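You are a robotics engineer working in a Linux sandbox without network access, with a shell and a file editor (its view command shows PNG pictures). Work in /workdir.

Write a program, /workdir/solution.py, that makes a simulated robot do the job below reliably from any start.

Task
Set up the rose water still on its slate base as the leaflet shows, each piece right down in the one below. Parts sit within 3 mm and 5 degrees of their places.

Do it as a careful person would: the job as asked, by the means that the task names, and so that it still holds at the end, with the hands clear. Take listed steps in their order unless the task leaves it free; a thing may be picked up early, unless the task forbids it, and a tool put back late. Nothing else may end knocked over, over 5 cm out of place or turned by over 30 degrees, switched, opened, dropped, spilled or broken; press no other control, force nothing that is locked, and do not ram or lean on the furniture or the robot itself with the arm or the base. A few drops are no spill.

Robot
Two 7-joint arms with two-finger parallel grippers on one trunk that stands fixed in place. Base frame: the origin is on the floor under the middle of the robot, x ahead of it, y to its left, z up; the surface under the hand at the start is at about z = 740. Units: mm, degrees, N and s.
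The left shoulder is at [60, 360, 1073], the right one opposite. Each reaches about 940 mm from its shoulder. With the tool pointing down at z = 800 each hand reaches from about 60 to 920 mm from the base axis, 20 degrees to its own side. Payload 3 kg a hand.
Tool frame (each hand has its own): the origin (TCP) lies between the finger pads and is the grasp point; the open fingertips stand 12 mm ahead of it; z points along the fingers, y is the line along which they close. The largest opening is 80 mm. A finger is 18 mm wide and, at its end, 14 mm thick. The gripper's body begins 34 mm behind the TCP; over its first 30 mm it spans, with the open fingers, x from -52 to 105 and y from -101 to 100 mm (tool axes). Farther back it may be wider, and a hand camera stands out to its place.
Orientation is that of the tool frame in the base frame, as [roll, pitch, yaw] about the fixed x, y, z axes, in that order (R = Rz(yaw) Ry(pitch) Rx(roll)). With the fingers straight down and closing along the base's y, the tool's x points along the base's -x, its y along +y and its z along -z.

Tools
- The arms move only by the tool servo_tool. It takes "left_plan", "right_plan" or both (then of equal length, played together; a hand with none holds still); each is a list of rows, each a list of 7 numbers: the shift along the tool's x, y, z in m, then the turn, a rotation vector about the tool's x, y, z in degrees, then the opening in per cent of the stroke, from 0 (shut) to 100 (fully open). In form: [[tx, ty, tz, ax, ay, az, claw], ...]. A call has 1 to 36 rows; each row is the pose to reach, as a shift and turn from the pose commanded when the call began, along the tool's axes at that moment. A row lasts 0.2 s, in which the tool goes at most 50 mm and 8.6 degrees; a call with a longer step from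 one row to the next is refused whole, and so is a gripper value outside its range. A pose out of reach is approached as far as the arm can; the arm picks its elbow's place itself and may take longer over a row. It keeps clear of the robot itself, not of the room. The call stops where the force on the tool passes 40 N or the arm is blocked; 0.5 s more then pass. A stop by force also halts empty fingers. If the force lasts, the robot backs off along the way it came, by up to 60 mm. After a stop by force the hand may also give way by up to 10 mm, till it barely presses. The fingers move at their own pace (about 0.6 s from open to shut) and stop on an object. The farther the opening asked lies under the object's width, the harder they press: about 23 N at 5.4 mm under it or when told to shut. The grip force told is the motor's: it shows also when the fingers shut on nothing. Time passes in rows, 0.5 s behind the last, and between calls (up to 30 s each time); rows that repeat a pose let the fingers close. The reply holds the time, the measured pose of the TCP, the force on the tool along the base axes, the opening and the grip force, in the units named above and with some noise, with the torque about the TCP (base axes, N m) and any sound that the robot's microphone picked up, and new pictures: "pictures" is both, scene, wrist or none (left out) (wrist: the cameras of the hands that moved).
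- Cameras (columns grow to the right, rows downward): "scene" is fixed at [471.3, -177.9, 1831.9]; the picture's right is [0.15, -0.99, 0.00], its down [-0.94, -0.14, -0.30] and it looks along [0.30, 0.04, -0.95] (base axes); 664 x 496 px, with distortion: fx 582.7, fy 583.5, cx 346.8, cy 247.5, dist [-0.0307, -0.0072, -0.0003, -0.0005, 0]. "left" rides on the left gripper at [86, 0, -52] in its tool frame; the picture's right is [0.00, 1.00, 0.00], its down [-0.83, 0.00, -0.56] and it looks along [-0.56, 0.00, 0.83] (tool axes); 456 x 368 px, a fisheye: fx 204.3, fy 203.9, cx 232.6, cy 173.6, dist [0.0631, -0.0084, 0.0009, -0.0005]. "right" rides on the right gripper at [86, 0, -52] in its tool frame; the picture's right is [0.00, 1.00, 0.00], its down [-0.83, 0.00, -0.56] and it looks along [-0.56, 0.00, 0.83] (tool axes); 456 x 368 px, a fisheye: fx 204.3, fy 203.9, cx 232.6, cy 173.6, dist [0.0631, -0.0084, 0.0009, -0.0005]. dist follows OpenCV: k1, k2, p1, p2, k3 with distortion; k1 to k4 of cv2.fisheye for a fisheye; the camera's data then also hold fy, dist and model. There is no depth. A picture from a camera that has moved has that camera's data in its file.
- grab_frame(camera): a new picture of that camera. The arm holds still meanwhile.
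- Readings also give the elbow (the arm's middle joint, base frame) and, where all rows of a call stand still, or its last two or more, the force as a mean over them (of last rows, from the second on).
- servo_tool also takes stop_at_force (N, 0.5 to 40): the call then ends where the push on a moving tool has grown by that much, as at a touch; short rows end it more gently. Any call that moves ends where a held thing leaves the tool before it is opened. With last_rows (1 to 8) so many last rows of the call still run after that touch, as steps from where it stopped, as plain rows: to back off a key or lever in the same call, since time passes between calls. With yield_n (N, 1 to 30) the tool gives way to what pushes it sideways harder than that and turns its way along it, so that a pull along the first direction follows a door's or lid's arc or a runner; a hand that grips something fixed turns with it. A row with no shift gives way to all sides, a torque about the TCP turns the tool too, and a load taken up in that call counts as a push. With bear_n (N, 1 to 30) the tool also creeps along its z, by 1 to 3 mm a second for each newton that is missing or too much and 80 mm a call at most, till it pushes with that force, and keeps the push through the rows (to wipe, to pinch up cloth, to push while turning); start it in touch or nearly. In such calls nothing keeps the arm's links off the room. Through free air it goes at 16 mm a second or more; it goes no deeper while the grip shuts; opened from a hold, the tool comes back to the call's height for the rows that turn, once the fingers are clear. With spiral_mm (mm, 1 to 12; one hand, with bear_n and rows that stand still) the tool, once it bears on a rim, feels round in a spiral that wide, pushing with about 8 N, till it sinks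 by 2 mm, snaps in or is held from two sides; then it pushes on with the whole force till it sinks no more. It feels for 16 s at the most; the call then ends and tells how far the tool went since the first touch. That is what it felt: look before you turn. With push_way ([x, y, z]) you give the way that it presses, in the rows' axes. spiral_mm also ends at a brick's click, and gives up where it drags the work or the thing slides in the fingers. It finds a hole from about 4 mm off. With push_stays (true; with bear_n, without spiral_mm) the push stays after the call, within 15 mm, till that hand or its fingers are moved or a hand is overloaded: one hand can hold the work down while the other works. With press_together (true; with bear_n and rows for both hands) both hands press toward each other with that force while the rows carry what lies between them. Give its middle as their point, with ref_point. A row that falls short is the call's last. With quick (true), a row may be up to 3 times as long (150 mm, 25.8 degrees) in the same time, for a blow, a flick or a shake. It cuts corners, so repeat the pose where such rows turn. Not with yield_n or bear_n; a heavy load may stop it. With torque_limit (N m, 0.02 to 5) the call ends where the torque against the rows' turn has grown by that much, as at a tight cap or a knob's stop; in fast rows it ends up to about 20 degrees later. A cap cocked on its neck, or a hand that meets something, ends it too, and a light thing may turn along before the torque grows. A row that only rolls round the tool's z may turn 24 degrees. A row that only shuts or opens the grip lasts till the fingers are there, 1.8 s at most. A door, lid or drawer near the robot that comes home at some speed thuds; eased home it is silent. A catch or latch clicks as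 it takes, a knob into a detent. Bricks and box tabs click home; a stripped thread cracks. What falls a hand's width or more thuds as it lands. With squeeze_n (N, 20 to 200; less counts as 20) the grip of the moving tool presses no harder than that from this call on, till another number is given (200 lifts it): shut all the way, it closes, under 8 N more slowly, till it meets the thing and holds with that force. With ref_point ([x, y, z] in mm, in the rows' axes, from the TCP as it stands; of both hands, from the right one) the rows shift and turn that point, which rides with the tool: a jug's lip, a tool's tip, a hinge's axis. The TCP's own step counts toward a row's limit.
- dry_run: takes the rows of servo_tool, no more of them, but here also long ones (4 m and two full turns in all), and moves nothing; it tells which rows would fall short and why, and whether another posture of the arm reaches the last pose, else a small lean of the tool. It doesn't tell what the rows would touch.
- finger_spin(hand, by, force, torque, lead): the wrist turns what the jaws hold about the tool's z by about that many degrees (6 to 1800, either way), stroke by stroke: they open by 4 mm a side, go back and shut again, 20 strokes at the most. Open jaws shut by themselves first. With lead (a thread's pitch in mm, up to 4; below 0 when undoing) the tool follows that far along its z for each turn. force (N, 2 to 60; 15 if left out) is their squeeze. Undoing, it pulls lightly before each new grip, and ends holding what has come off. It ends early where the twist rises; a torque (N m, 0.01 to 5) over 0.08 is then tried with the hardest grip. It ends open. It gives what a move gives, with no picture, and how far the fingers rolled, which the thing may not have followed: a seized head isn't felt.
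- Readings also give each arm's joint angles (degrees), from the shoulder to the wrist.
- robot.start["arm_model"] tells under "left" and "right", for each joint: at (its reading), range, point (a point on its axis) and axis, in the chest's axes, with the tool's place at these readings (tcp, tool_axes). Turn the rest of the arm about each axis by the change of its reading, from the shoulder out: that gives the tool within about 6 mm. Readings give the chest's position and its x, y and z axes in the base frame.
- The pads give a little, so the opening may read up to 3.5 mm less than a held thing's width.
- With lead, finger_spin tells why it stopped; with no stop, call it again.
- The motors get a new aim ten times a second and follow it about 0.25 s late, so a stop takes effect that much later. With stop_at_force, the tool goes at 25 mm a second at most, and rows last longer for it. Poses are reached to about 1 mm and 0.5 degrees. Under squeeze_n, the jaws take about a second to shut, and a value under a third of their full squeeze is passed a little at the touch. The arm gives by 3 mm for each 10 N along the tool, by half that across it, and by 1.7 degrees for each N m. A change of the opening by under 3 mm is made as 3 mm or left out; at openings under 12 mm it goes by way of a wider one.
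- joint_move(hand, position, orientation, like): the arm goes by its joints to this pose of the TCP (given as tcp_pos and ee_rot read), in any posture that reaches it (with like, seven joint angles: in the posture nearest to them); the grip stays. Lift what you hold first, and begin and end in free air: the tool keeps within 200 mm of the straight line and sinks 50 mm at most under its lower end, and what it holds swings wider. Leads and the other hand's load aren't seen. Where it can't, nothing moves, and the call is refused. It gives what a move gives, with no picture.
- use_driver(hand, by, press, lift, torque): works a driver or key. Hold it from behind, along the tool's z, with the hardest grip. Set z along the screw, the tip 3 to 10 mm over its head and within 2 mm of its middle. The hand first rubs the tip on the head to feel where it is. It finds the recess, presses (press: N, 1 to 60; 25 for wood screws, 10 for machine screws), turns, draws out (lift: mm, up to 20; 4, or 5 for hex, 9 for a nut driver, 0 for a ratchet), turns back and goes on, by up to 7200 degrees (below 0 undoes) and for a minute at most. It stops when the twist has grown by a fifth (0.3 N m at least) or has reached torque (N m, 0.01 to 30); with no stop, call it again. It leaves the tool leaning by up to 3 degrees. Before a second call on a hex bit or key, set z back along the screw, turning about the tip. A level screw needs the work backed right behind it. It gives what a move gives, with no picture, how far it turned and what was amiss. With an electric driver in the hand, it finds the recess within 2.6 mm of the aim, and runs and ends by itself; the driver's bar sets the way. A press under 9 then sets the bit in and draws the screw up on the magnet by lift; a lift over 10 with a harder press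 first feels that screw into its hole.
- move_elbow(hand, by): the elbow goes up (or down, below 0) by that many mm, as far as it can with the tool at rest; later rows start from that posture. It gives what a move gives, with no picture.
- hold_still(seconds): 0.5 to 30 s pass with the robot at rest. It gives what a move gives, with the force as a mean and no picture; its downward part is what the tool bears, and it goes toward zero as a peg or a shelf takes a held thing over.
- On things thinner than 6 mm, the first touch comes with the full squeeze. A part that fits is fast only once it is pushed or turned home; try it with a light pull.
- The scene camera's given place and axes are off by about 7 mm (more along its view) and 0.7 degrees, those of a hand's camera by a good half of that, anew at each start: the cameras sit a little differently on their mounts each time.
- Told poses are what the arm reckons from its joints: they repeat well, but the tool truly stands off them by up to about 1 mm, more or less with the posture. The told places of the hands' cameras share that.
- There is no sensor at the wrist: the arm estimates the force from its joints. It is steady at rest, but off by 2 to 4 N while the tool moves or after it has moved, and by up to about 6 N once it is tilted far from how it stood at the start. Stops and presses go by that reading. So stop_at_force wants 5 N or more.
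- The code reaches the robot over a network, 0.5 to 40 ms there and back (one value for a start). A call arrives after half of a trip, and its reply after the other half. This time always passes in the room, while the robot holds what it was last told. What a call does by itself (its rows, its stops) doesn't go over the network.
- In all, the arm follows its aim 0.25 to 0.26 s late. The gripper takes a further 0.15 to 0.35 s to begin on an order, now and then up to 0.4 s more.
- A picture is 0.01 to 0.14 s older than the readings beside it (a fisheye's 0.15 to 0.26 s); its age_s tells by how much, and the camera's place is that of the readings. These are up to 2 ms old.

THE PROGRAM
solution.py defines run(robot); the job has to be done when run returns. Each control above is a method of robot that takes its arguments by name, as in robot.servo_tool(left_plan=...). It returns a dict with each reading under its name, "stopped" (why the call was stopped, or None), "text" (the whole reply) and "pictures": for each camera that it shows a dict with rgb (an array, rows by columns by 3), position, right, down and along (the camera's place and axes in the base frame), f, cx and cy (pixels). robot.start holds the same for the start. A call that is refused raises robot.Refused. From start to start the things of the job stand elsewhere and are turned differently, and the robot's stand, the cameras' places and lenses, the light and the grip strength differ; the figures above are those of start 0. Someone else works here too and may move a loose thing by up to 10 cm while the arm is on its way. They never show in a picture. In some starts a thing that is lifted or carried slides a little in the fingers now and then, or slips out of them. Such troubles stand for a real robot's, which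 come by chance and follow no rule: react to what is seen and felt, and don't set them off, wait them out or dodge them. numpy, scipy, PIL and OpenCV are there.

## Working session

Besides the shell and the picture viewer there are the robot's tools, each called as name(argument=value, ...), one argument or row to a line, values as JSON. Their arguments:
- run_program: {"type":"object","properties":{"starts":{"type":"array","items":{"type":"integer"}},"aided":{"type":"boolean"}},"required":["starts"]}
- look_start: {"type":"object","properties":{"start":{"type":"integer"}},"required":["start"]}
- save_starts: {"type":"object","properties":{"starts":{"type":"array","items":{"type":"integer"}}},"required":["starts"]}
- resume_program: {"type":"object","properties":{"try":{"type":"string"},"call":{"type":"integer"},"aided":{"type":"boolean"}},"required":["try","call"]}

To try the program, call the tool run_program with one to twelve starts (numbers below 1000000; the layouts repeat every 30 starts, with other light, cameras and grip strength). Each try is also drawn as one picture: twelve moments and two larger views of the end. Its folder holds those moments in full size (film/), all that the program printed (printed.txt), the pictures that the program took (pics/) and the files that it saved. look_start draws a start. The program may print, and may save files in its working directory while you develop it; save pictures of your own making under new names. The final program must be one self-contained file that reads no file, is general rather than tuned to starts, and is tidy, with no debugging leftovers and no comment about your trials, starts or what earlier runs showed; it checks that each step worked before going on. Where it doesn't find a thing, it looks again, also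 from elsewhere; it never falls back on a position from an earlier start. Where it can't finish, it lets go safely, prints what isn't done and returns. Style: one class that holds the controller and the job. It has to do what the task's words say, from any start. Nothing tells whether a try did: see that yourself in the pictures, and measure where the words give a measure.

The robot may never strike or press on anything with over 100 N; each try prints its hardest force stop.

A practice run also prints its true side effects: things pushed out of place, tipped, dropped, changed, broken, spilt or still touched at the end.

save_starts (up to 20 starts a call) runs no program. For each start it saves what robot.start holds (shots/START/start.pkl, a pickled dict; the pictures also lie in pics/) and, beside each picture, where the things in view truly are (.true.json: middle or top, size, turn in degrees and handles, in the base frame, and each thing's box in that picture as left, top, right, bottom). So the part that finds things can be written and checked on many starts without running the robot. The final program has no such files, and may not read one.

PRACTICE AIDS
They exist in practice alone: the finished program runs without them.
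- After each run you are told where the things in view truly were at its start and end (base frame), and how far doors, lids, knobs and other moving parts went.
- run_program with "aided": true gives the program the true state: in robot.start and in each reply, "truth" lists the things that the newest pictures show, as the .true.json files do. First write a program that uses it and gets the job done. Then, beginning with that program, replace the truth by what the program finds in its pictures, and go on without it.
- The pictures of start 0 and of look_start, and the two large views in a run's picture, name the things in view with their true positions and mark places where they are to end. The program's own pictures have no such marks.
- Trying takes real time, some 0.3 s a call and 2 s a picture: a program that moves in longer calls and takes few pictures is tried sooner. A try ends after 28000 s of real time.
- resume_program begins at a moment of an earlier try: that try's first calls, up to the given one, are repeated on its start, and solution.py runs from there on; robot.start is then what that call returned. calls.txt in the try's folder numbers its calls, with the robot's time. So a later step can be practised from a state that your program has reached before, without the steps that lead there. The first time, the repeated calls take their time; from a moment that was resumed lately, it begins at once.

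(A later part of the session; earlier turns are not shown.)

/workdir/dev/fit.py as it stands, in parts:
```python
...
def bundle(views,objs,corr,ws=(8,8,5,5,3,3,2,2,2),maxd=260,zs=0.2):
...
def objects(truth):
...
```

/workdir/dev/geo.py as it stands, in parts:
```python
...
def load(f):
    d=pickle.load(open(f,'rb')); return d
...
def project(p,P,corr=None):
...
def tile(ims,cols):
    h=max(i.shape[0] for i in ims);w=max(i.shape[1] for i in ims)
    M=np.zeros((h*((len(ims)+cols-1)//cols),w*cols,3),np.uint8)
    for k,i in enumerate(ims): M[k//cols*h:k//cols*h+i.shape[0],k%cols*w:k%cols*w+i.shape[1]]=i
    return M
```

run_program(
  starts=[0,1,2,3,4,5,6,7,8,9,10,11],
  aided=true,
)

```text
start 0: the program ran to its end; ended at 43 s after 32 calls; force stops 0; side effects: none; picture: runs/009_start0/film.png
truly, at the start (base frame, mm): slate base middle [863.0, -39.0, 754.0], turned -170.0 degrees; tea light middle [636.0, -148.0, 748.0], turned -158.0 degrees; stove sleeve middle [747.0, 160.0, 762.0], turned 144.0 degrees; copper boiler middle [627.0, 76.0, 786.0], turned 87.0 degrees; petal column middle [639.0, 222.0, 768.0], turned 140.0 degrees; onion head middle [842.0, 280.0, 770.0], turned 29.0 degrees; rose water bottle middle [614.0, -402.0, 782.0], turned -39.0 degrees; coil cooler middle [719.0, -178.0, 792.0], turned -118.0 degrees; swan neck pipe middle [780.0, -368.0, 802.0], turned -96.0 degrees; cooler block middle [630.0, -285.0, 753.0], turned -90.0 degrees; name plate middle [660.0, 400.0, 765.0], turned -90.0 degrees; plate block middle [660.0, 400.0, 750.0], turned -90.0 degrees; pipe rest middle [780.0, -368.0, 777.0], turned -96.0 degrees; rose head middle [651.0, 506.0, 788.0], turned -50.0 degrees
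truly, at the end (base frame, mm): slate base middle [863.0, -39.0, 754.0], turned -170.0 degrees; tea light middle [636.0, -148.0, 748.0], turned -158.0 degrees; stove sleeve middle [747.0, 160.0, 762.0], turned 144.0 degrees; copper boiler middle [627.0, 76.0, 786.0], turned 87.0 degrees; petal column middle [639.0, 222.0, 768.0], turned 140.0 degrees; onion head middle [842.0, 280.0, 770.0], turned 29.0 degrees; rose water bottle middle [614.0, -402.0, 782.0], turned -39.0 degrees; coil cooler middle [719.0, -178.0, 792.0], turned -118.0 degrees; swan neck pipe middle [780.0, -368.0, 802.0], turned -96.0 degrees; rose head middle [651.0, 506.0, 788.0], turned -50.0 degrees; cooler block middle [630.0, -285.0, 753.0], turned -90.0 degrees; name plate middle [660.0, 400.0, 765.0], turned -90.0 degrees; plate block middle [660.0, 400.0, 750.0], turned -90.0 degrees; rose block middle [650.0, 505.0, 755.0], turned -90.0 degrees

start 1: the program ran to its end; ended at 45 s after 32 calls; force stops 0; side effects: none; picture: runs/009_start1/film.png
truly, at the start (base frame, mm): slate base middle [756.0, -1.0, 754.0], turned -84.0 degrees; tea light middle [869.0, 221.0, 748.0], turned -127.0 degrees; stove sleeve middle [660.0, 222.0, 762.0], turned 35.0 degrees; copper boiler middle [666.0, 370.0, 786.0], turned -20.0 degrees; petal column middle [773.0, 247.0, 768.0], turned -163.0 degrees; onion head middle [815.0, 383.0, 770.0], turned -60.0 degrees; rose water bottle middle [914.0, -143.0, 782.0], turned -170.0 degrees; coil cooler middle [603.0, -321.0, 792.0], turned -154.0 degrees; swan neck pipe middle [744.0, -235.0, 802.0], turned -87.0 degrees; cooler block middle [630.0, -185.0, 753.0], turned -90.0 degrees; pipe rest middle [744.0, -235.0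, 777.0], turned -87.0 degrees; name plate middle [660.0, 500.0, 765.0], turned -90.0 degrees; plate block middle [660.0, 500.0, 750.0], turned -90.0 degrees; rose head middle [651.0, 606.0, 788.0], turned -50.0 degrees; glass dome middle [800.0, 555.0, 822.0], turned -90.0 degrees
truly, at the end (base frame, mm): slate base middle [756.0, -1.0, 754.0], turned -84.0 degrees; tea light middle [869.0, 221.0, 748.0], turned -127.0 degrees; stove sleeve middle [660.0, 222.0, 762.0], turned 35.0 degrees; copper boiler middle [666.0, 370.0, 786.0], turned -20.0 degrees; petal column middle [773.0, 247.0, 768.0], turned -163.0 degrees; onion head middle [815.0, 383.0, 770.0], turned -60.0 degrees; rose water bottle middle [914.0, -143.0, 782.0], turned -170.0 degrees; coil cooler middle [603.0, -321.0, 792.0], turned -154.0 degrees; swan neck pipe middle [744.0, -235.0, 802.0], turned -87.0 degrees; name plate middle [660.0, 500.0, 765.0], turned -90.0 degrees; cooler block middle [630.0, -185.0, 753.0], turned -90.0 degrees; plate block middle [660.0, 500.0, 750.0], turned -90.0 degrees; rose head middle [651.0, 606.0, 788.0], turned -50.0 degrees

start 2: the program ran to its end; ended at 44 s after 32 calls; force stops 0; side effects: none; picture: runs/009_start2/film.png
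truly, at the start (base frame, mm): slate base middle [780.0, 50.0, 754.0], turned -80.0 degrees; tea light middle [611.0, 99.0, 748.0], turned 102.0 degrees; stove sleeve middle [632.0, 180.0, 762.0], turned 136.0 degrees; copper boiler middle [661.0, 370.0, 786.0], turned 132.0 degrees; petal column middle [802.0, 274.0, 768.0], turned 165.0 degrees; onion head middle [907.0, 307.0, 770.0], turned 162.0 degrees; rose water bottle middle [640.0, 15.0, 782.0], turned -112.0 degrees; coil cooler middle [653.0, -163.0, 802.0], turned -129.0 degrees; swan neck pipe middle [768.0, -192.0, 802.0], turned -96.0 degrees; cooler block middle [653.0, -163.0, 753.0], turned -129.0 degrees; pipe rest middle [768.0, -192.0, 777.0], turned -96.0 degrees; name plate middle [660.0, 550.0, 765.0], turned -90.0 degrees; plate block middle [660.0, 550.0, 750.0], turned -90.0 degrees; glass dome middle [800.0, 605.0, 822.0], turned -90.0 degrees; rose head middle [651.0, 656.0, 788.0], turned -50.0 degrees
truly, at the end (base frame, mm): slate base middle [780.0, 50.0, 754.0], turned -80.0 degrees; tea light middle [611.0, 99.0, 748.0], turned 102.0 degrees; stove sleeve middle [632.0, 180.0, 762.0], turned 136.0 degrees; copper boiler middle [661.0, 370.0, 786.0], turned 132.0 degrees; petal column middle [802.0, 274.0, 768.0], turned 165.0 degrees; onion head middle [907.0, 307.0, 770.0], turned 162.0 degrees; rose water bottle middle [640.0, 15.0, 782.0], turned -112.0 degrees; coil cooler middle [653.0, -163.0, 802.0], turned -129.0 degrees; swan neck pipe middle [768.0, -192.0, 802.0], turned -96.0 degrees; name plate middle [660.0, 550.0, 765.0], turned -90.0 degrees; cooler block middle [653.0, -163.0, 753.0], turned -129.0 degrees; plate block middle [660.0, 550.0, 750.0], turned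 -90.0 degrees

start 3: the program ran to its end; ended at 43 s after 32 calls; force stops 0; side effects: none; picture: runs/009_start3/film.png
truly, at the start (base frame, mm): slate base middle [745.0, 105.0, 754.0], turned -90.0 degrees; tea light middle [577.0, 286.0, 748.0], turned -159.0 degrees; stove sleeve middle [619.0, 110.0, 762.0], turned 34.0 degrees; copper boiler middle [684.0, 352.0, 786.0], turned 50.0 degrees; petal column middle [876.0, 175.0, 768.0], turned -159.0 degrees; onion head middle [864.0, 345.0, 770.0], turned -87.0 degrees; rose water bottle middle [583.0, -222.0, 782.0], turned 87.0 degrees; coil cooler middle [885.0, 67.0, 792.0], turned -103.0 degrees; swan neck pipe middle [726.0, -175.0, 802.0], turned -96.0 degrees; cooler block middle [630.0, -85.0, 753.0], turned -90.0 degrees; pipe rest middle [726.0, -174.0, 777.0], turned -96.0 degrees
truly, at the end (base frame, mm): slate base middle [745.0, 105.0, 754.0], turned -90.0 degrees; tea light middle [577.0, 286.0, 748.0], turned -159.0 degrees; stove sleeve middle [619.0, 110.0, 762.0], turned 34.0 degrees; copper boiler middle [684.0, 352.0, 786.0], turned 50.0 degrees; petal column middle [876.0, 175.0, 768.0], turned -159.0 degrees; onion head middle [864.0, 345.0, 770.0], turned -87.0 degrees; rose water bottle middle [583.0, -222.0, 782.0], turned 87.0 degrees; coil cooler middle [885.0, 67.0, 792.0], turned -103.0 degrees; swan neck pipe middle [726.0, -175.0, 802.0], turned -96.0 degrees
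short right [430, -360, 1080] 3.410278580995972

start 4: the program ran to its end; ended at 43 s after 32 calls; force stops 0; side effects: none; picture: runs/009_start4/film.png
truly, at the start (base frame, mm): slate base middle [727.0, 127.0, 754.0], turned -96.0 degrees; tea light middle [877.0, 199.0, 748.0], turned 24.0 degrees; stove sleeve middle [591.0, 233.0, 762.0], turned -45.0 degrees; copper boiler middle [603.0, 345.0, 786.0], turned 79.0 degrees; petal column middle [909.0, 301.0, 768.0], turned 93.0 degrees; onion head middle [777.0, 318.0, 770.0], turned 104.0 degrees; rose water bottle middle [590.0, 41.0, 782.0], turned -25.0 degrees; coil cooler middle [601.0, 135.0, 792.0], turned 3.0 degrees; swan neck pipe middle [776.0, -137.0, 802.0], turned -109.0 degrees; cooler block middle [630.0, -85.0, 753.0], turned -90.0 degrees; pipe rest middle [776.0, -137.0, 777.0], turned -109.0 degrees; name plate middle [660.0, 600.0, 765.0], turned -90.0 degrees; plate block middle [660.0, 600.0, 750.0], turned -90.0 degrees
truly, at the end (base frame, mm): slate base middle [727.0, 127.0, 754.0], turned -96.0 degrees; tea light middle [877.0, 199.0, 748.0], turned 24.0 degrees; stove sleeve middle [591.0, 233.0, 762.0], turned -45.0 degrees; copper boiler middle [603.0, 345.0, 786.0], turned 79.0 degrees; petal column middle [909.0, 301.0, 768.0], turned 93.0 degrees; onion head middle [777.0, 318.0, 770.0], turned 104.0 degrees; rose water bottle middle [590.0, 41.0, 782.0], turned -25.0 degrees; coil cooler middle [601.0, 135.0, 792.0], turned 3.0 degrees; swan neck pipe middle [776.0, -137.0, 802.0], turned -109.0 degrees

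start 5: the program ran to its end; ended at 43 s after 32 calls; force stops 0; side effects: none; picture: runs/009_start5/film.png
truly, at the start (base frame, mm): slate base middle [764.0, 134.0, 754.0], turned -13.0 degrees; tea light middle [550.0, 161.0, 748.0], turned 140.0 degrees; stove sleeve middle [603.0, 314.0, 762.0], turned 94.0 degrees; copper boiler middle [698.0, 482.0, 786.0], turned -165.0 degrees; petal column middle [727.0, 306.0, 768.0], turned 103.0 degrees; onion head middle [833.0, 406.0, 770.0], turned -146.0 degrees; rose water bottle middle [570.0, 34.0, 782.0], turned 128.0 degrees; coil cooler middle [841.0, -84.0, 792.0], turned -23.0 degrees; swan neck pipe middle [727.0, -160.0, 802.0], turned -105.0 degrees; cooler block middle [630.0, -85.0, 753.0], turned -90.0 degrees; pipe rest middle [727.0, -160.0, 777.0], turned -105.0 degrees
truly, at the end (base frame, mm): slate base middle [764.0, 134.0, 754.0], turned -13.0 degrees; tea light middle [550.0, 161.0, 748.0], turned 140.0 degrees; stove sleeve middle [603.0, 314.0, 762.0], turned 94.0 degrees; copper boiler middle [698.0, 482.0, 786.0], turned -165.0 degrees; petal column middle [727.0, 306.0, 768.0], turned 103.0 degrees; onion head middle [833.0, 406.0, 770.0], turned -146.0 degrees; rose water bottle middle [570.0, 34.0, 782.0], turned 128.0 degrees; coil cooler middle [841.0, -84.0, 792.0], turned -23.0 degrees; swan neck pipe middle [727.0, -160.0, 802.0], turned -105.0 degrees
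short left [430, 360, 1080] 3.0643106892089063

start 6: the program ran to its end; ended at 44 s after 32 calls; force stops 0; side effects: none; picture: runs/009_start6/film.png
truly, at the start (base frame, mm): slate base middle [736.0, -104.0, 754.0], turned -92.0 degrees; tea light middle [853.0, -94.0, 748.0], turned 100.0 degrees; stove sleeve middle [613.0, -32.0, 762.0], turned -113.0 degrees; copper boiler middle [729.0, 137.0, 786.0], turned -1.0 degrees; petal column middle [846.0, 108.0, 768.0], turned -69.0 degrees; onion head middle [807.0, 281.0, 770.0], turned 36.0 degrees; rose water bottle middle [592.0, -194.0, 782.0], turned 100.0 degrees; coil cooler middle [847.0, -281.0, 792.0], turned 173.0 degrees; swan neck pipe middle [757.0, -364.0, 802.0], turned -88.0 degrees; cooler block middle [630.0, -285.0, 753.0], turned -90.0 degrees; pipe rest middle [757.0, -363.0, 777.0], turned -88.0 degrees; name plate middle [660.0, 400.0, 765.0], turned -90.0 degrees; plate block middle [660.0, 400.0, 750.0], turned -90.0 degrees; glass dome middle [800.0, 455.0, 822.0], turned -90.0 degrees; rose head middle [651.0, 506.0, 788.0], turned -50.0 degrees
truly, at the end (base frame, mm): slate base middle [736.0, -104.0, 754.0], turned -92.0 degrees; tea light middle [853.0, -94.0, 748.0], turned 100.0 degrees; stove sleeve middle [613.0, -32.0, 762.0], turned -113.0 degrees; copper boiler middle [729.0, 137.0, 786.0], turned -1.0 degrees; petal column middle [846.0, 108.0, 768.0], turned -69.0 degrees; onion head middle [807.0, 281.0, 770.0], turned 36.0 degrees; rose water bottle middle [592.0, -194.0, 782.0], turned 100.0 degrees; coil cooler middle [847.0, -281.0, 792.0], turned 173.0 degrees; swan neck pipe middle [757.0, -364.0, 802.0], turned -88.0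 degrees; rose head middle [651.0, 506.0, 788.0], turned -50.0 degrees; cooler block middle [630.0, -285.0, 753.0], turned -90.0 degrees; name plate middle [660.0, 400.0, 765.0], turned -90.0 degrees; plate block middle [660.0, 400.0, 750.0], turned -90.0 degrees; rose block middle [650.0, 505.0, 755.0], turned -90.0 degrees

start 7: the program ran to its end; ended at 43 s after 32 calls; force stops 0; side effects: none; picture: runs/009_start7/film.png
truly, at the start (base frame, mm): slate base middle [764.0, 93.0, 754.0], turned -87.0 degrees; tea light middle [599.0, 122.0, 748.0], turned 83.0 degrees; stove sleeve middle [609.0, 214.0, 762.0], turned -29.0 degrees; copper boiler middle [677.0, 348.0, 786.0], turned -138.0 degrees; petal column middle [914.0, 206.0, 768.0], turned 118.0 degrees; onion head middle [834.0, 339.0, 770.0], turned -81.0 degrees; rose water bottle middle [648.0, -158.0, 782.0], turned -24.0 degrees; coil cooler middle [619.0, 1.0, 802.0], turned -99.0 degrees; swan neck pipe middle [791.0, -180.0, 802.0], turned -83.0 degrees; pipe rest middle [791.0, -179.0, 777.0], turned -83.0 degrees; cooler block middle [619.0, 1.0, 753.0], turned -99.0 degrees; name plate middle [660.0, 600.0, 765.0], turned -90.0 degrees; plate block middle [660.0, 600.0, 750.0], turned -90.0 degrees; leaflet middle [1048.0, -114.0, 873.0], turned -77.0 degrees
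truly, at the end (base frame, mm): slate base middle [764.0, 93.0, 754.0], turned -87.0 degrees; tea light middle [599.0, 122.0, 748.0], turned 83.0 degrees; stove sleeve middle [609.0, 214.0, 762.0], turned -29.0 degrees; copper boiler middle [677.0, 348.0, 786.0], turned -138.0 degrees; petal column middle [914.0, 206.0, 768.0], turned 118.0 degrees; onion head middle [834.0, 339.0, 770.0], turned -81.0 degrees; rose water bottle middle [648.0, -158.0, 782.0], turned -24.0 degrees; coil cooler middle [619.0, 1.0, 802.0], turned -99.0 degrees; swan neck pipe middle [791.0, -180.0, 802.0], turned -83.0 degrees

start 8: the program ran to its end; ended at 43 s after 32 calls; force stops 0; side effects: none; picture: runs/009_start8/film.png
truly, at the start (base frame, mm): slate base middle [768.0, -15.0, 754.0], turned -88.0 degrees; tea light middle [735.0, 225.0, 748.0], turned 61.0 degrees; stove sleeve middle [617.0, 143.0, 762.0], turned -54.0 degrees; copper boiler middle [617.0, 283.0, 786.0], turned -126.0 degrees; petal column middle [908.0, 110.0, 768.0], turned -52.0 degrees; onion head middle [780.0, 395.0, 770.0], turned 141.0 degrees; rose water bottle middle [600.0, 31.0, 782.0], turned 101.0 degrees; coil cooler middle [638.0, -163.0, 802.0], turned -95.0 degrees; swan neck pipe middle [749.0, -240.0, 802.0], turned -81.0 degrees; cooler block middle [638.0, -163.0, 753.0], turned -95.0 degrees; pipe rest middle [749.0, -239.0, 777.0], turned -81.0 degrees; name plate middle [660.0, 500.0, 765.0], turned -90.0 degrees; plate block middle [660.0, 500.0, 750.0], turned -90.0 degrees; rose head middle [651.0, 606.0, 788.0], turned -50.0 degrees; glass dome middle [800.0, 555.0, 822.0], turned -90.0 degrees
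truly, at the end (base frame, mm): slate base middle [768.0, -15.0, 754.0], turned -88.0 degrees; tea light middle [735.0, 225.0, 748.0], turned 61.0 degrees; stove sleeve middle [617.0, 143.0, 762.0], turned -54.0 degrees; copper boiler middle [617.0, 283.0, 786.0], turned -126.0 degrees; petal column middle [908.0, 110.0, 768.0], turned -52.0 degrees; onion head middle [780.0, 395.0, 770.0], turned 141.0 degrees; rose water bottle middle [600.0, 31.0, 782.0], turned 101.0 degrees; coil cooler middle [638.0, -163.0, 802.0], turned -95.0 degrees; swan neck pipe middle [749.0, -240.0, 802.0], turned -81.0 degrees; name plate middle [660.0, 500.0, 765.0], turned -90.0 degrees; plate block middle [660.0, 500.0, 750.0], turned -90.0 degrees; rose head middle [651.0, 606.0, 788.0], turned -50.0 degrees; cooler block middle [638.0, -163.0, 753.0], turned -95.0 degrees

start 9: the program ran to its end; ended at 43 s after 32 calls; force stops 0; side effects: none; picture: runs/009_start9/film.png
truly, at the start (base frame, mm): slate base middle [776.0, 10.0, 754.0], turned -90.0 degrees; tea light middle [667.0, 21.0, 748.0], turned -79.0 degrees; stove sleeve middle [622.0, 133.0, 762.0], turned -92.0 degrees; copper boiler middle [641.0, 381.0, 786.0], turned 104.0 degrees; petal column middle [630.0, 209.0, 768.0], turned -90.0 degrees; onion head middle [732.0, 247.0, 770.0], turned -105.0 degrees; rose water bottle middle [575.0, -36.0, 782.0], turned -149.0 degrees; coil cooler middle [833.0, -180.0, 792.0], turned -99.0 degrees; swan neck pipe middle [750.0, -218.0, 802.0], turned -98.0 degrees; cooler block middle [630.0, -185.0, 753.0], turned -90.0 degrees; name plate middle [660.0, 500.0, 765.0], turned -90.0 degrees; plate block middle [660.0, 500.0,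 750.0], turned -90.0 degrees; rose head middle [651.0, 606.0, 788.0], turned -50.0 degrees; glass dome middle [800.0, 555.0, 822.0], turned -90.0 degrees; pipe rest middle [750.0, -218.0, 777.0], turned -98.0 degrees; rose block middle [650.0, 605.0, 755.0], turned -90.0 degrees
truly, at the end (base frame, mm): slate base middle [776.0, 10.0, 754.0], turned -90.0 degrees; tea light middle [667.0, 21.0, 748.0], turned -79.0 degrees; stove sleeve middle [622.0, 133.0, 762.0], turned -92.0 degrees; copper boiler middle [641.0, 381.0, 786.0], turned 104.0 degrees; petal column middle [630.0, 209.0, 768.0], turned -90.0 degrees; onion head middle [732.0, 247.0, 770.0], turned -105.0 degrees; rose water bottle middle [575.0, -36.0, 782.0], turned -149.0 degrees; coil cooler middle [833.0, -180.0, 792.0], turned -99.0 degrees; swan neck pipe middle [750.0, -218.0, 802.0], turned -98.0 degrees; name plate middle [660.0, 500.0, 765.0], turned -90.0 degrees; cooler block middle [630.0, -185.0, 753.0], turned -90.0 degrees; plate block middle [660.0, 500.0, 750.0], turned -90.0 degrees; rose head middle [651.0, 606.0, 788.0], turned -50.0 degrees

start 10: the program ran to its end; ended at 44 s after 32 calls; force stops 0; side effects: none; picture: runs/009_start10/film.png
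truly, at the start (base frame, mm): slate base middle [769.0, 60.0, 754.0], turned 178.0 degrees; tea light middle [590.0, -77.0, 748.0], turned -118.0 degrees; stove sleeve middle [585.0, 111.0, 762.0], turned -149.0 degrees; copper boiler middle [584.0, 243.0, 786.0], turned 3.0 degrees; petal column middle [720.0, 267.0, 768.0], turned 12.0 degrees; onion head middle [623.0, 341.0, 770.0], turned 81.0 degrees; rose water bottle middle [828.0, -102.0, 782.0], turned -100.0 degrees; coil cooler middle [658.0, -186.0, 802.0], turned -78.0 degrees; swan neck pipe middle [755.0, -245.0, 802.0], turned -91.0 degrees; cooler block middle [658.0, -186.0, 753.0], turned -78.0 degrees; pipe rest middle [755.0, -245.0, 777.0], turned -91.0 degrees; name plate middle [660.0, 500.0, 765.0], turned -90.0 degrees; plate block middle [660.0, 500.0, 750.0], turned -90.0 degrees; rose head middle [651.0, 606.0, 788.0], turned -50.0 degrees; glass dome middle [800.0, 555.0, 822.0], turned -90.0 degrees
truly, at the end (base frame, mm): slate base middle [769.0, 60.0, 754.0], turned 178.0 degrees; tea light middle [590.0, -77.0, 748.0], turned -118.0 degrees; stove sleeve middle [585.0, 111.0, 762.0], turned -149.0 degrees; copper boiler middle [584.0, 243.0, 786.0], turned 3.0 degrees; petal column middle [720.0, 267.0, 768.0], turned 12.0 degrees; onion head middle [623.0, 341.0, 770.0], turned 81.0 degrees; rose water bottle middle [828.0, -102.0, 782.0], turned -100.0 degrees; coil cooler middle [658.0, -186.0, 802.0], turned -78.0 degrees; swan neck pipe middle [755.0, -245.0, 802.0], turned -91.0 degrees; name plate middle [660.0, 500.0, 765.0], turned -90.0 degrees; plate block middle [660.0, 500.0, 750.0], turned -90.0 degrees; rose head middle [651.0, 606.0, 788.0], turned -50.0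 degrees; cooler block middle [658.0, -186.0, 753.0], turned -78.0 degrees

start 11: the program ran to its end; ended at 42 s after 32 calls; force stops 0; side effects: none; picture: runs/009_start11/film.png
truly, at the start (base frame, mm): slate base middle [831.0, 25.0, 754.0], turned -180.0 degrees; tea light middle [752.0, -95.0, 748.0], turned -27.0 degrees; stove sleeve middle [730.0, 140.0, 762.0], turned 83.0 degrees; copper boiler middle [667.0, 250.0, 786.0], turned 107.0 degrees; petal column middle [836.0, 169.0, 768.0], turned -36.0 degrees; onion head middle [785.0, 333.0, 770.0], turned -76.0 degrees; rose water bottle middle [625.0, 14.0, 782.0], turned 34.0 degrees; coil cooler middle [664.0, -325.0, 792.0], turned -147.0 degrees; swan neck pipe middle [750.0, -235.0, 802.0], turned -90.0 degrees; cooler block middle [630.0, -185.0, 753.0], turned -90.0 degrees; pipe rest middle [750.0, -235.0, 777.0], turned -90.0 degrees; name plate middle [660.0, 500.0, 765.0], turned -90.0 degrees; plate block middle [660.0, 500.0, 750.0], turned -90.0 degrees; rose head middle [651.0, 606.0, 788.0], turned -50.0 degrees
truly, at the end (base frame, mm): slate base middle [831.0, 25.0, 754.0], turned -180.0 degrees; tea light middle [752.0, -95.0, 748.0], turned -27.0 degrees; stove sleeve middle [730.0, 140.0, 762.0], turned 83.0 degrees; copper boiler middle [667.0, 250.0, 786.0], turned 107.0 degrees; petal column middle [836.0, 169.0, 768.0], turned -36.0 degrees; onion head middle [785.0, 333.0, 770.0], turned -76.0 degrees; rose water bottle middle [625.0, 14.0, 782.0], turned 34.0 degrees; coil cooler middle [664.0, -325.0, 792.0], turned -147.0 degrees; swan neck pipe middle [750.0, -235.0, 802.0], turned -90.0 degrees; name plate middle [660.0,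 500.0, 765.0], turned -90.0 degrees; cooler block middle [630.0, -185.0, 753.0], turned -90.0 degrees; plate block middle [660.0, 500.0, 750.0], turned -90.0 degrees; rose head middle [651.0, 606.0, 788.0], turned -50.0 degrees
```

```bash
cd /workdir; ls runs; df -h . | tail -1; du -sh runs
```

```text
002_start1
004_start3
005_start4
006_start9
007_start0
008_start4
009_start0
009_start1
009_start10
009_start11
009_start2
009_start3
009_start4
009_start5
009_start6
009_start7
009_start8
009_start9
/dev/vda        252G  1.9G   80G   3% /
352M	runs
```

```bash
cd /workdir/dev; cat > a6.py <<'E'
from geo import *
ims=[]
for s in (2,3,5,6,7,10):
    R=f'../runs/009_start{s}/'
    for n in('left_s0','left_s3','right_s1','right_c0'):
        ims.append(load(R+n+'.pkl')['pic']['rgb'][::-1,::-1,::-1][40:])
cv2.imwrite('../pics/m.png',tile(ims,4))
for s in range(12):
    T={}
    for h in('left','right'):
        for k in range(4):
            for t in load(f'../runs/009_start{s}/{h}_s{k}.pkl')['truth']:T[t['name']]=t
    print(s,[(n,T[n]['centre'][:2],T[n]['yaw']) for n in T if 'leaf' in n], sorted(set(T)-{'slate base','tea light','stove sleeve','copper boiler','petal column','onion head','rose water bottle','coil cooler','swan neck pipe','cooler block','pipe rest','name plate','plate block','rose head','rose block'}) )
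E
python3 a6.py
```

```text
0 [('leaflet', [987.0, -409.0], -97.0)] ['glass dome', 'leaflet', 'marble plinth']
1 [('leaflet', [1106.0, -188.0], -91.0)] ['glass dome', 'leaflet']
2 [('leaflet', [1044.0, -111.0], -99.0)] ['glass dome', 'leaflet', 'ribbon reel']
3 [('leaflet', [946.0, -243.0], -88.0)] ['glass dome', 'leaflet', 'ribbon reel']
4 [('leaflet', [948.0, -61.0], -89.0)] ['glass dome', 'leaflet', 'ribbon reel']
5 [('leaflet', [1054.0, -171.0], -83.0)] ['glass dome', 'leaflet', 'ribbon reel']
6 [('leaflet', [1057.0, -388.0], -74.0)] ['glass dome', 'leaflet', 'marble plinth']
7 [('leaflet', [1048.0, -114.0], -77.0)] ['glass dome', 'leaflet', 'ribbon reel']
8 [('leaflet', [1051.0, -299.0], -74.0)] ['glass dome', 'leaflet']
9 [('leaflet', [1068.0, -207.0], -99.0)] ['glass dome', 'leaflet']
10 [('leaflet', [1052.0, -304.0], -108.0)] ['glass dome', 'leaflet']
11 [('leaflet', [951.0, -356.0], -108.0)] ['glass dome', 'leaflet']
```

View /workdir/pics/m.png

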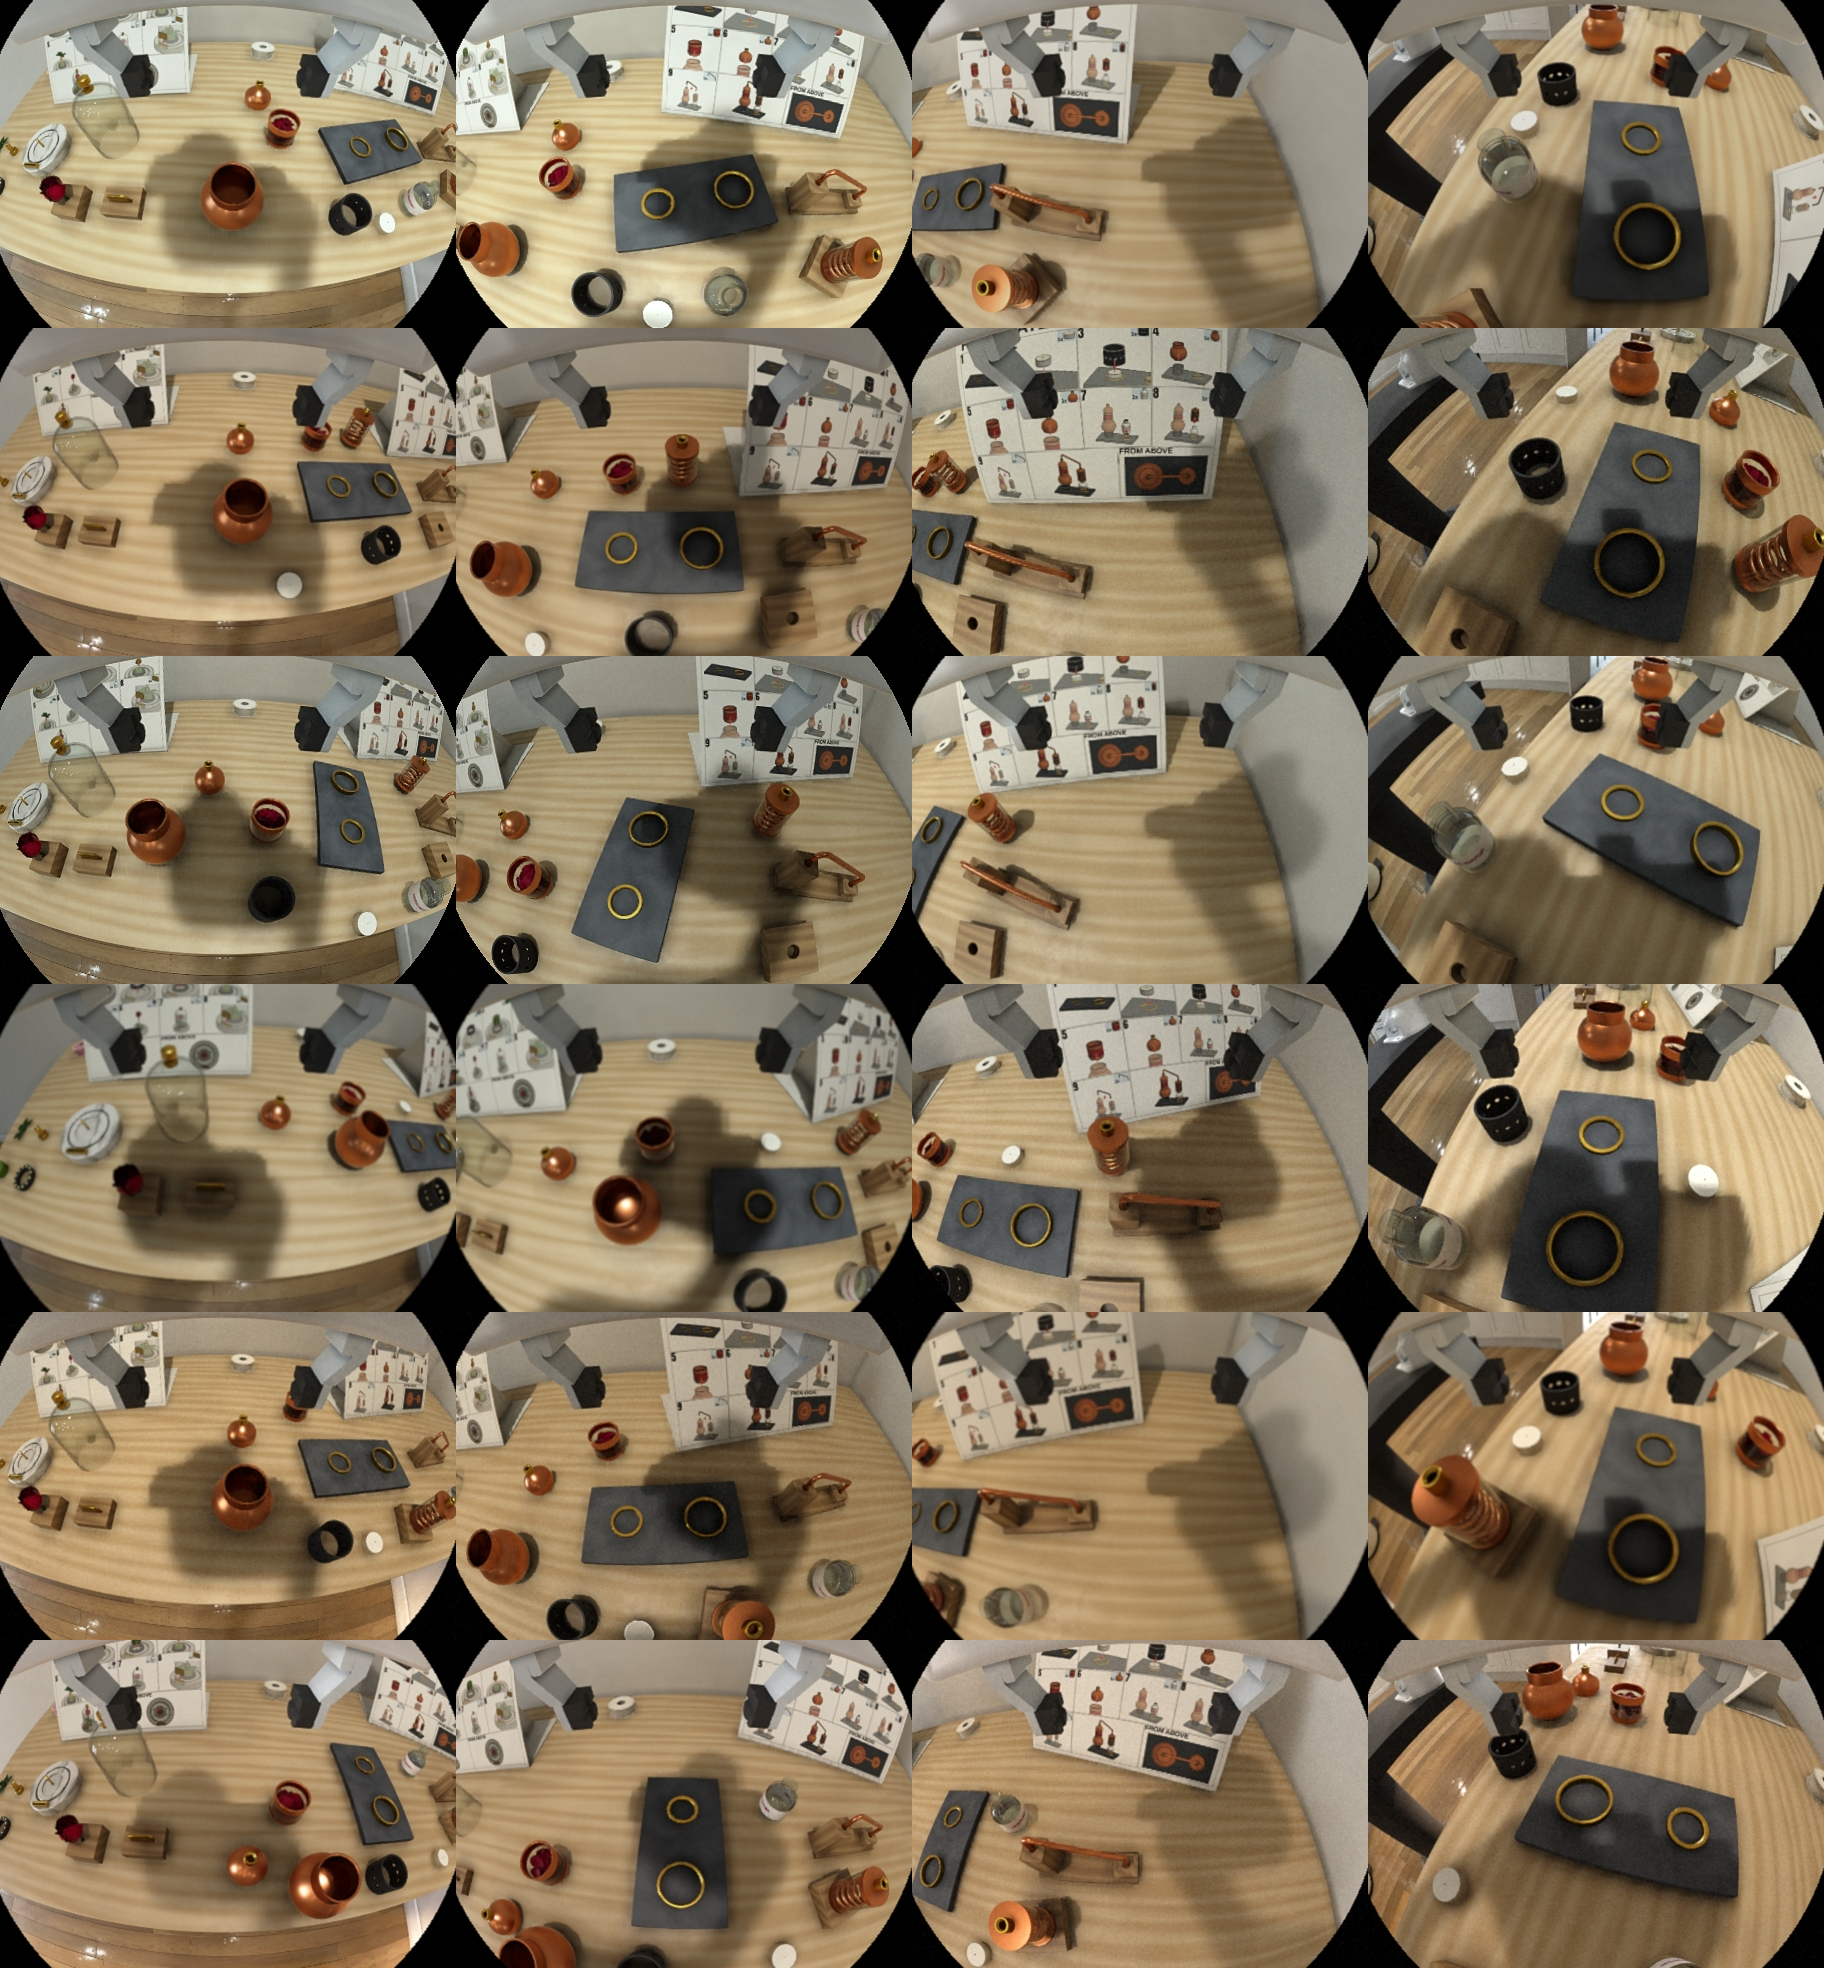

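```bash
cd /workdir/dev; cat > a7.py <<'E'
from fit import *
D={}
def feat(rgb):
    L=np.log(cv2.GaussianBlur(rgb.astype(np.float32),(0,0),0.8)+6)
    return np.dstack([L[...,0]-L[...,1],L[...,1]-L[...,2],L.mean(2)])
woods=[]
for s in range(12):
    R=f'../runs/009_start{s}/'
    for h in('left','right'):
        V=[dict(load(R+f'{h}_{n}.pkl'),h=h) for n in('s0','s1','s2','s3','c0','c1','c2')]
        T={t['name']:t for v in V for t in v['truth']}
        O=objects(T.values())
        import io,contextlib
        with contextlib.redirect_stdout(io.StringIO()):
            c,_=bundle(V[3:],O,np.zeros(6),ws=(10,7,4,3),maxd=380)
        P={o['m']:o['p'] for o in O}
        for v in V[:4]:
            p=v['pic'];F=feat(p['rgb'])
            g=np.mgrid[560:900:8,-450:550:8].reshape(2,-1).T;uv=np.int32(project(p,np.c_[g,np.full(len(g),740)],c));ok=(uv[:,0]>40)&(uv[:,0]<420)&(uv[:,1]>20)&(uv[:,1]<240)
            f=F[uv[ok,1],uv[ok,0]];f0=f[f[:,2]>np.percentile(f[:,2],50)];w=np.median(f0,0);woods.append(w)
            def add(k,Q):
                Q=np.atleast_2d(Q);uv=np.int32(np.round(project(p,Q,c)));ok=(uv[:,0]>40)&(uv[:,0]<420)&(uv[:,1]>5)&(uv[:,1]<235)
                D.setdefault(k,[]).append(F[uv[ok,1],uv[ok,0]]-w)
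            ring=lambda n,r,z:P[n]+np.array([[r*np.cos(a),r*np.sin(a),z] for a in np.arange(8)*np.pi/4])
            near=np.min([np.linalg.norm(g-t['centre'][:2],axis=1)-max(t['size'])*.8-40 for t in T.values()],0)>0
            Q=np.c_[g,np.full(len(g),740)][near][::20]
            add('wood',Q)
            for k,n,r,z in(('tea','tea',8,16),('sleeve','sleeve',26,35),('boiler','boiler',35,50),('boilerin','boiler',10,90),('petal','petal',10,36),('petalrim','petal',27,55),('onion','onion',16,30),('cooler','cooler',18,92),('socket','cooler',6,104),('bottle','bottle',14,40),('ring','small',22.5,4),('slate','small',42,0)):
                if n in P: add(k,ring(n,r,z))
            if 'cooler block' in T and T['coil cooler']['foot_top_z'][0]==740 if 'coil cooler' in T else 0: add('block',np.array(T['cooler block']['centre'])+np.array([[22,22,13],[-22,22,13],[22,-22,13],[-22,-22,13]]))
            if 'glass dome' in T: add('dome',np.array(T['glass dome']['centre'])+np.array([[22,22,13],[-22,22,13],[22,-22,13],[-22,-22,13]]))
            if 'leaflet' in T:
                t=T['leaflet'];a=np.radians(t['yaw']);u=np.array([np.cos(a),np.sin(a),0]);vv=np.array([-u[1],u[0],0]);o=np.array([*t['centre'][:2],740])-96*vv
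                add('paper',[o+i*u+vv*j*.454+[0,0,j*.891] for i in range(-190,60,37) for j in(15,50,100)])
woods=np.array(woods);print('wood abs',np.percentile(woods,[0,50,100],axis=0).T)
for k,v in D.items():
    v=np.vstack(v);print('%-9s'%k,len(v),*np.percentile(v,[5,25,50,75,95],axis=0).T)
w=np.vstack(D['wood'])
for lo in(-1.4,-1,-.7,-.4,-.1): 
    m=(w[:,2]>lo)&(w[:,2]<lo+.3); print(lo,m.sum(),np.median(w[m],0),w[m].std(0))
E
python3 a7.py
```

```text
wood abs [[0.08 0.14 0.2 ]
 [0.23 0.28 0.36]
 [4.82 5.03 5.34]]
wood      1274 [-0.03 -0.01  0.01  0.02  0.05] [-0.04 -0.01  0.02  0.05  0.1 ] [-0.62 -0.29 -0.03  0.05  0.13]
tea       525 [-0.15 -0.13 -0.12 -0.11 -0.08] [-0.25 -0.22 -0.21 -0.2  -0.14] [-0.27  0.28  0.37  0.4   0.44]
sleeve    449 [-0.1  -0.07 -0.04 -0.01  0.07] [-0.22 -0.18 -0.14 -0.1  -0.04] [-2.44 -2.13 -1.81 -1.51 -0.98]
boiler    351 [0.39 0.49 0.53 0.65 1.28] [-0.16  0.18  0.35  0.41  0.48] [-2.72 -1.42 -1.01 -0.86 -0.62]
boilerin  305 [0.05 0.79 1.06 1.2  1.38] [-0.21 -0.05  0.13  0.33  0.46] [-2.74 -2.58 -2.44 -2.02  0.2 ]
petal     513 [0.52 0.61 1.31 1.78 2.07] [-1.16 -0.95 -0.46  0.21  0.51] [-2.55 -1.72 -1.45 -0.96 -0.74]
petalrim  449 [0.17 0.28 0.4  0.55 0.75] [0.01 0.11 0.16 0.22 0.3 ] [-1.27 -0.99 -0.78 -0.56 -0.31]
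onion     431 [0.24 0.36 0.43 0.47 0.52] [0.14 0.28 0.36 0.4  0.84] [-1.13 -0.92 -0.79 -0.58 -0.25]
cooler    379 [0.16 0.39 0.46 0.49 0.53] [0.19 0.31 0.36 0.4  0.55] [-1.3  -0.98 -0.84 -0.64 -0.03]
socket    332 [0.04 0.13 0.18 0.21 0.27] [0.26 0.5  0.62 0.72 0.85] [-1.3  -0.97 -0.82 -0.6  -0.3 ]
bottle    362 [-0.13 -0.11 -0.09 -0.06  0.  ] [-0.19 -0.12 -0.07 -0.04  0.04] [-1.08 -0.75 -0.5  -0.34 -0.19]
ring      643 [0.   0.04 0.06 0.08 0.12] [0.05 0.21 0.3  0.4  0.52] [-1.03 -0.8  -0.67 -0.52 -0.35]
slate     644 [-0.18 -0.17 -0.16 -0.15 -0.11] [-0.31 -0.3  -0.29 -0.28 -0.24] [-1.49 -0.76 -0.66 -0.59 -0.51]
block     162 [0.03 0.06 0.08 0.1  0.15] [-0.03  0.02  0.08  0.13  0.17] [-1.   -0.41 -0.25 -0.15 -0.06]
dome      93 [-0.06 -0.04 -0.02 -0.01  0.02] [-0.06 -0.    0.03  0.05  0.07] [-0.39 -0.26 -0.18 -0.14 -0.1 ]
paper     888 [-0.12 -0.11 -0.1  -0.09  0.22] [-0.21 -0.2  -0.19 -0.18  0.03] [-0.74 -0.09  0.1   0.18  0.27]
-1.4 0 [nan nan nan] [nan nan nan]
-1 24 [ 0.07  0.13 -0.75] [0.02 0.13 0.06]
-0.7 227 [ 0.03  0.07 -0.53] [0.02 0.03 0.08]
-0.4 216 [ 0.02  0.04 -0.2 ] [0.02 0.03 0.1 ]
-0.1 806 [0.   0.   0.03] [0.02 0.03 0.07]
numpy/_core/fromnumeric.py:3860: RuntimeWarning: Mean of empty slice.
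  return _methods._mean(a, axis=axis, dtype=dtype,
numpy/_core/_methods.py:136: RuntimeWarning: invalid value encountered in divide
  ret = um.true_divide(
numpy/_core/_methods.py:222: RuntimeWarning: Degrees of freedom <= 0 for slice
  ret = _var(a, axis=axis, dtype=dtype, out=out, ddof=ddof,
numpy/_core/_methods.py:180: RuntimeWarning: invalid value encountered in divide
  arrmean = um.true_divide(arrmean, div, out=arrmean,
numpy/_core/_methods.py:211: RuntimeWarning: invalid value encountered in divide
  ret = um.true_divide(
```

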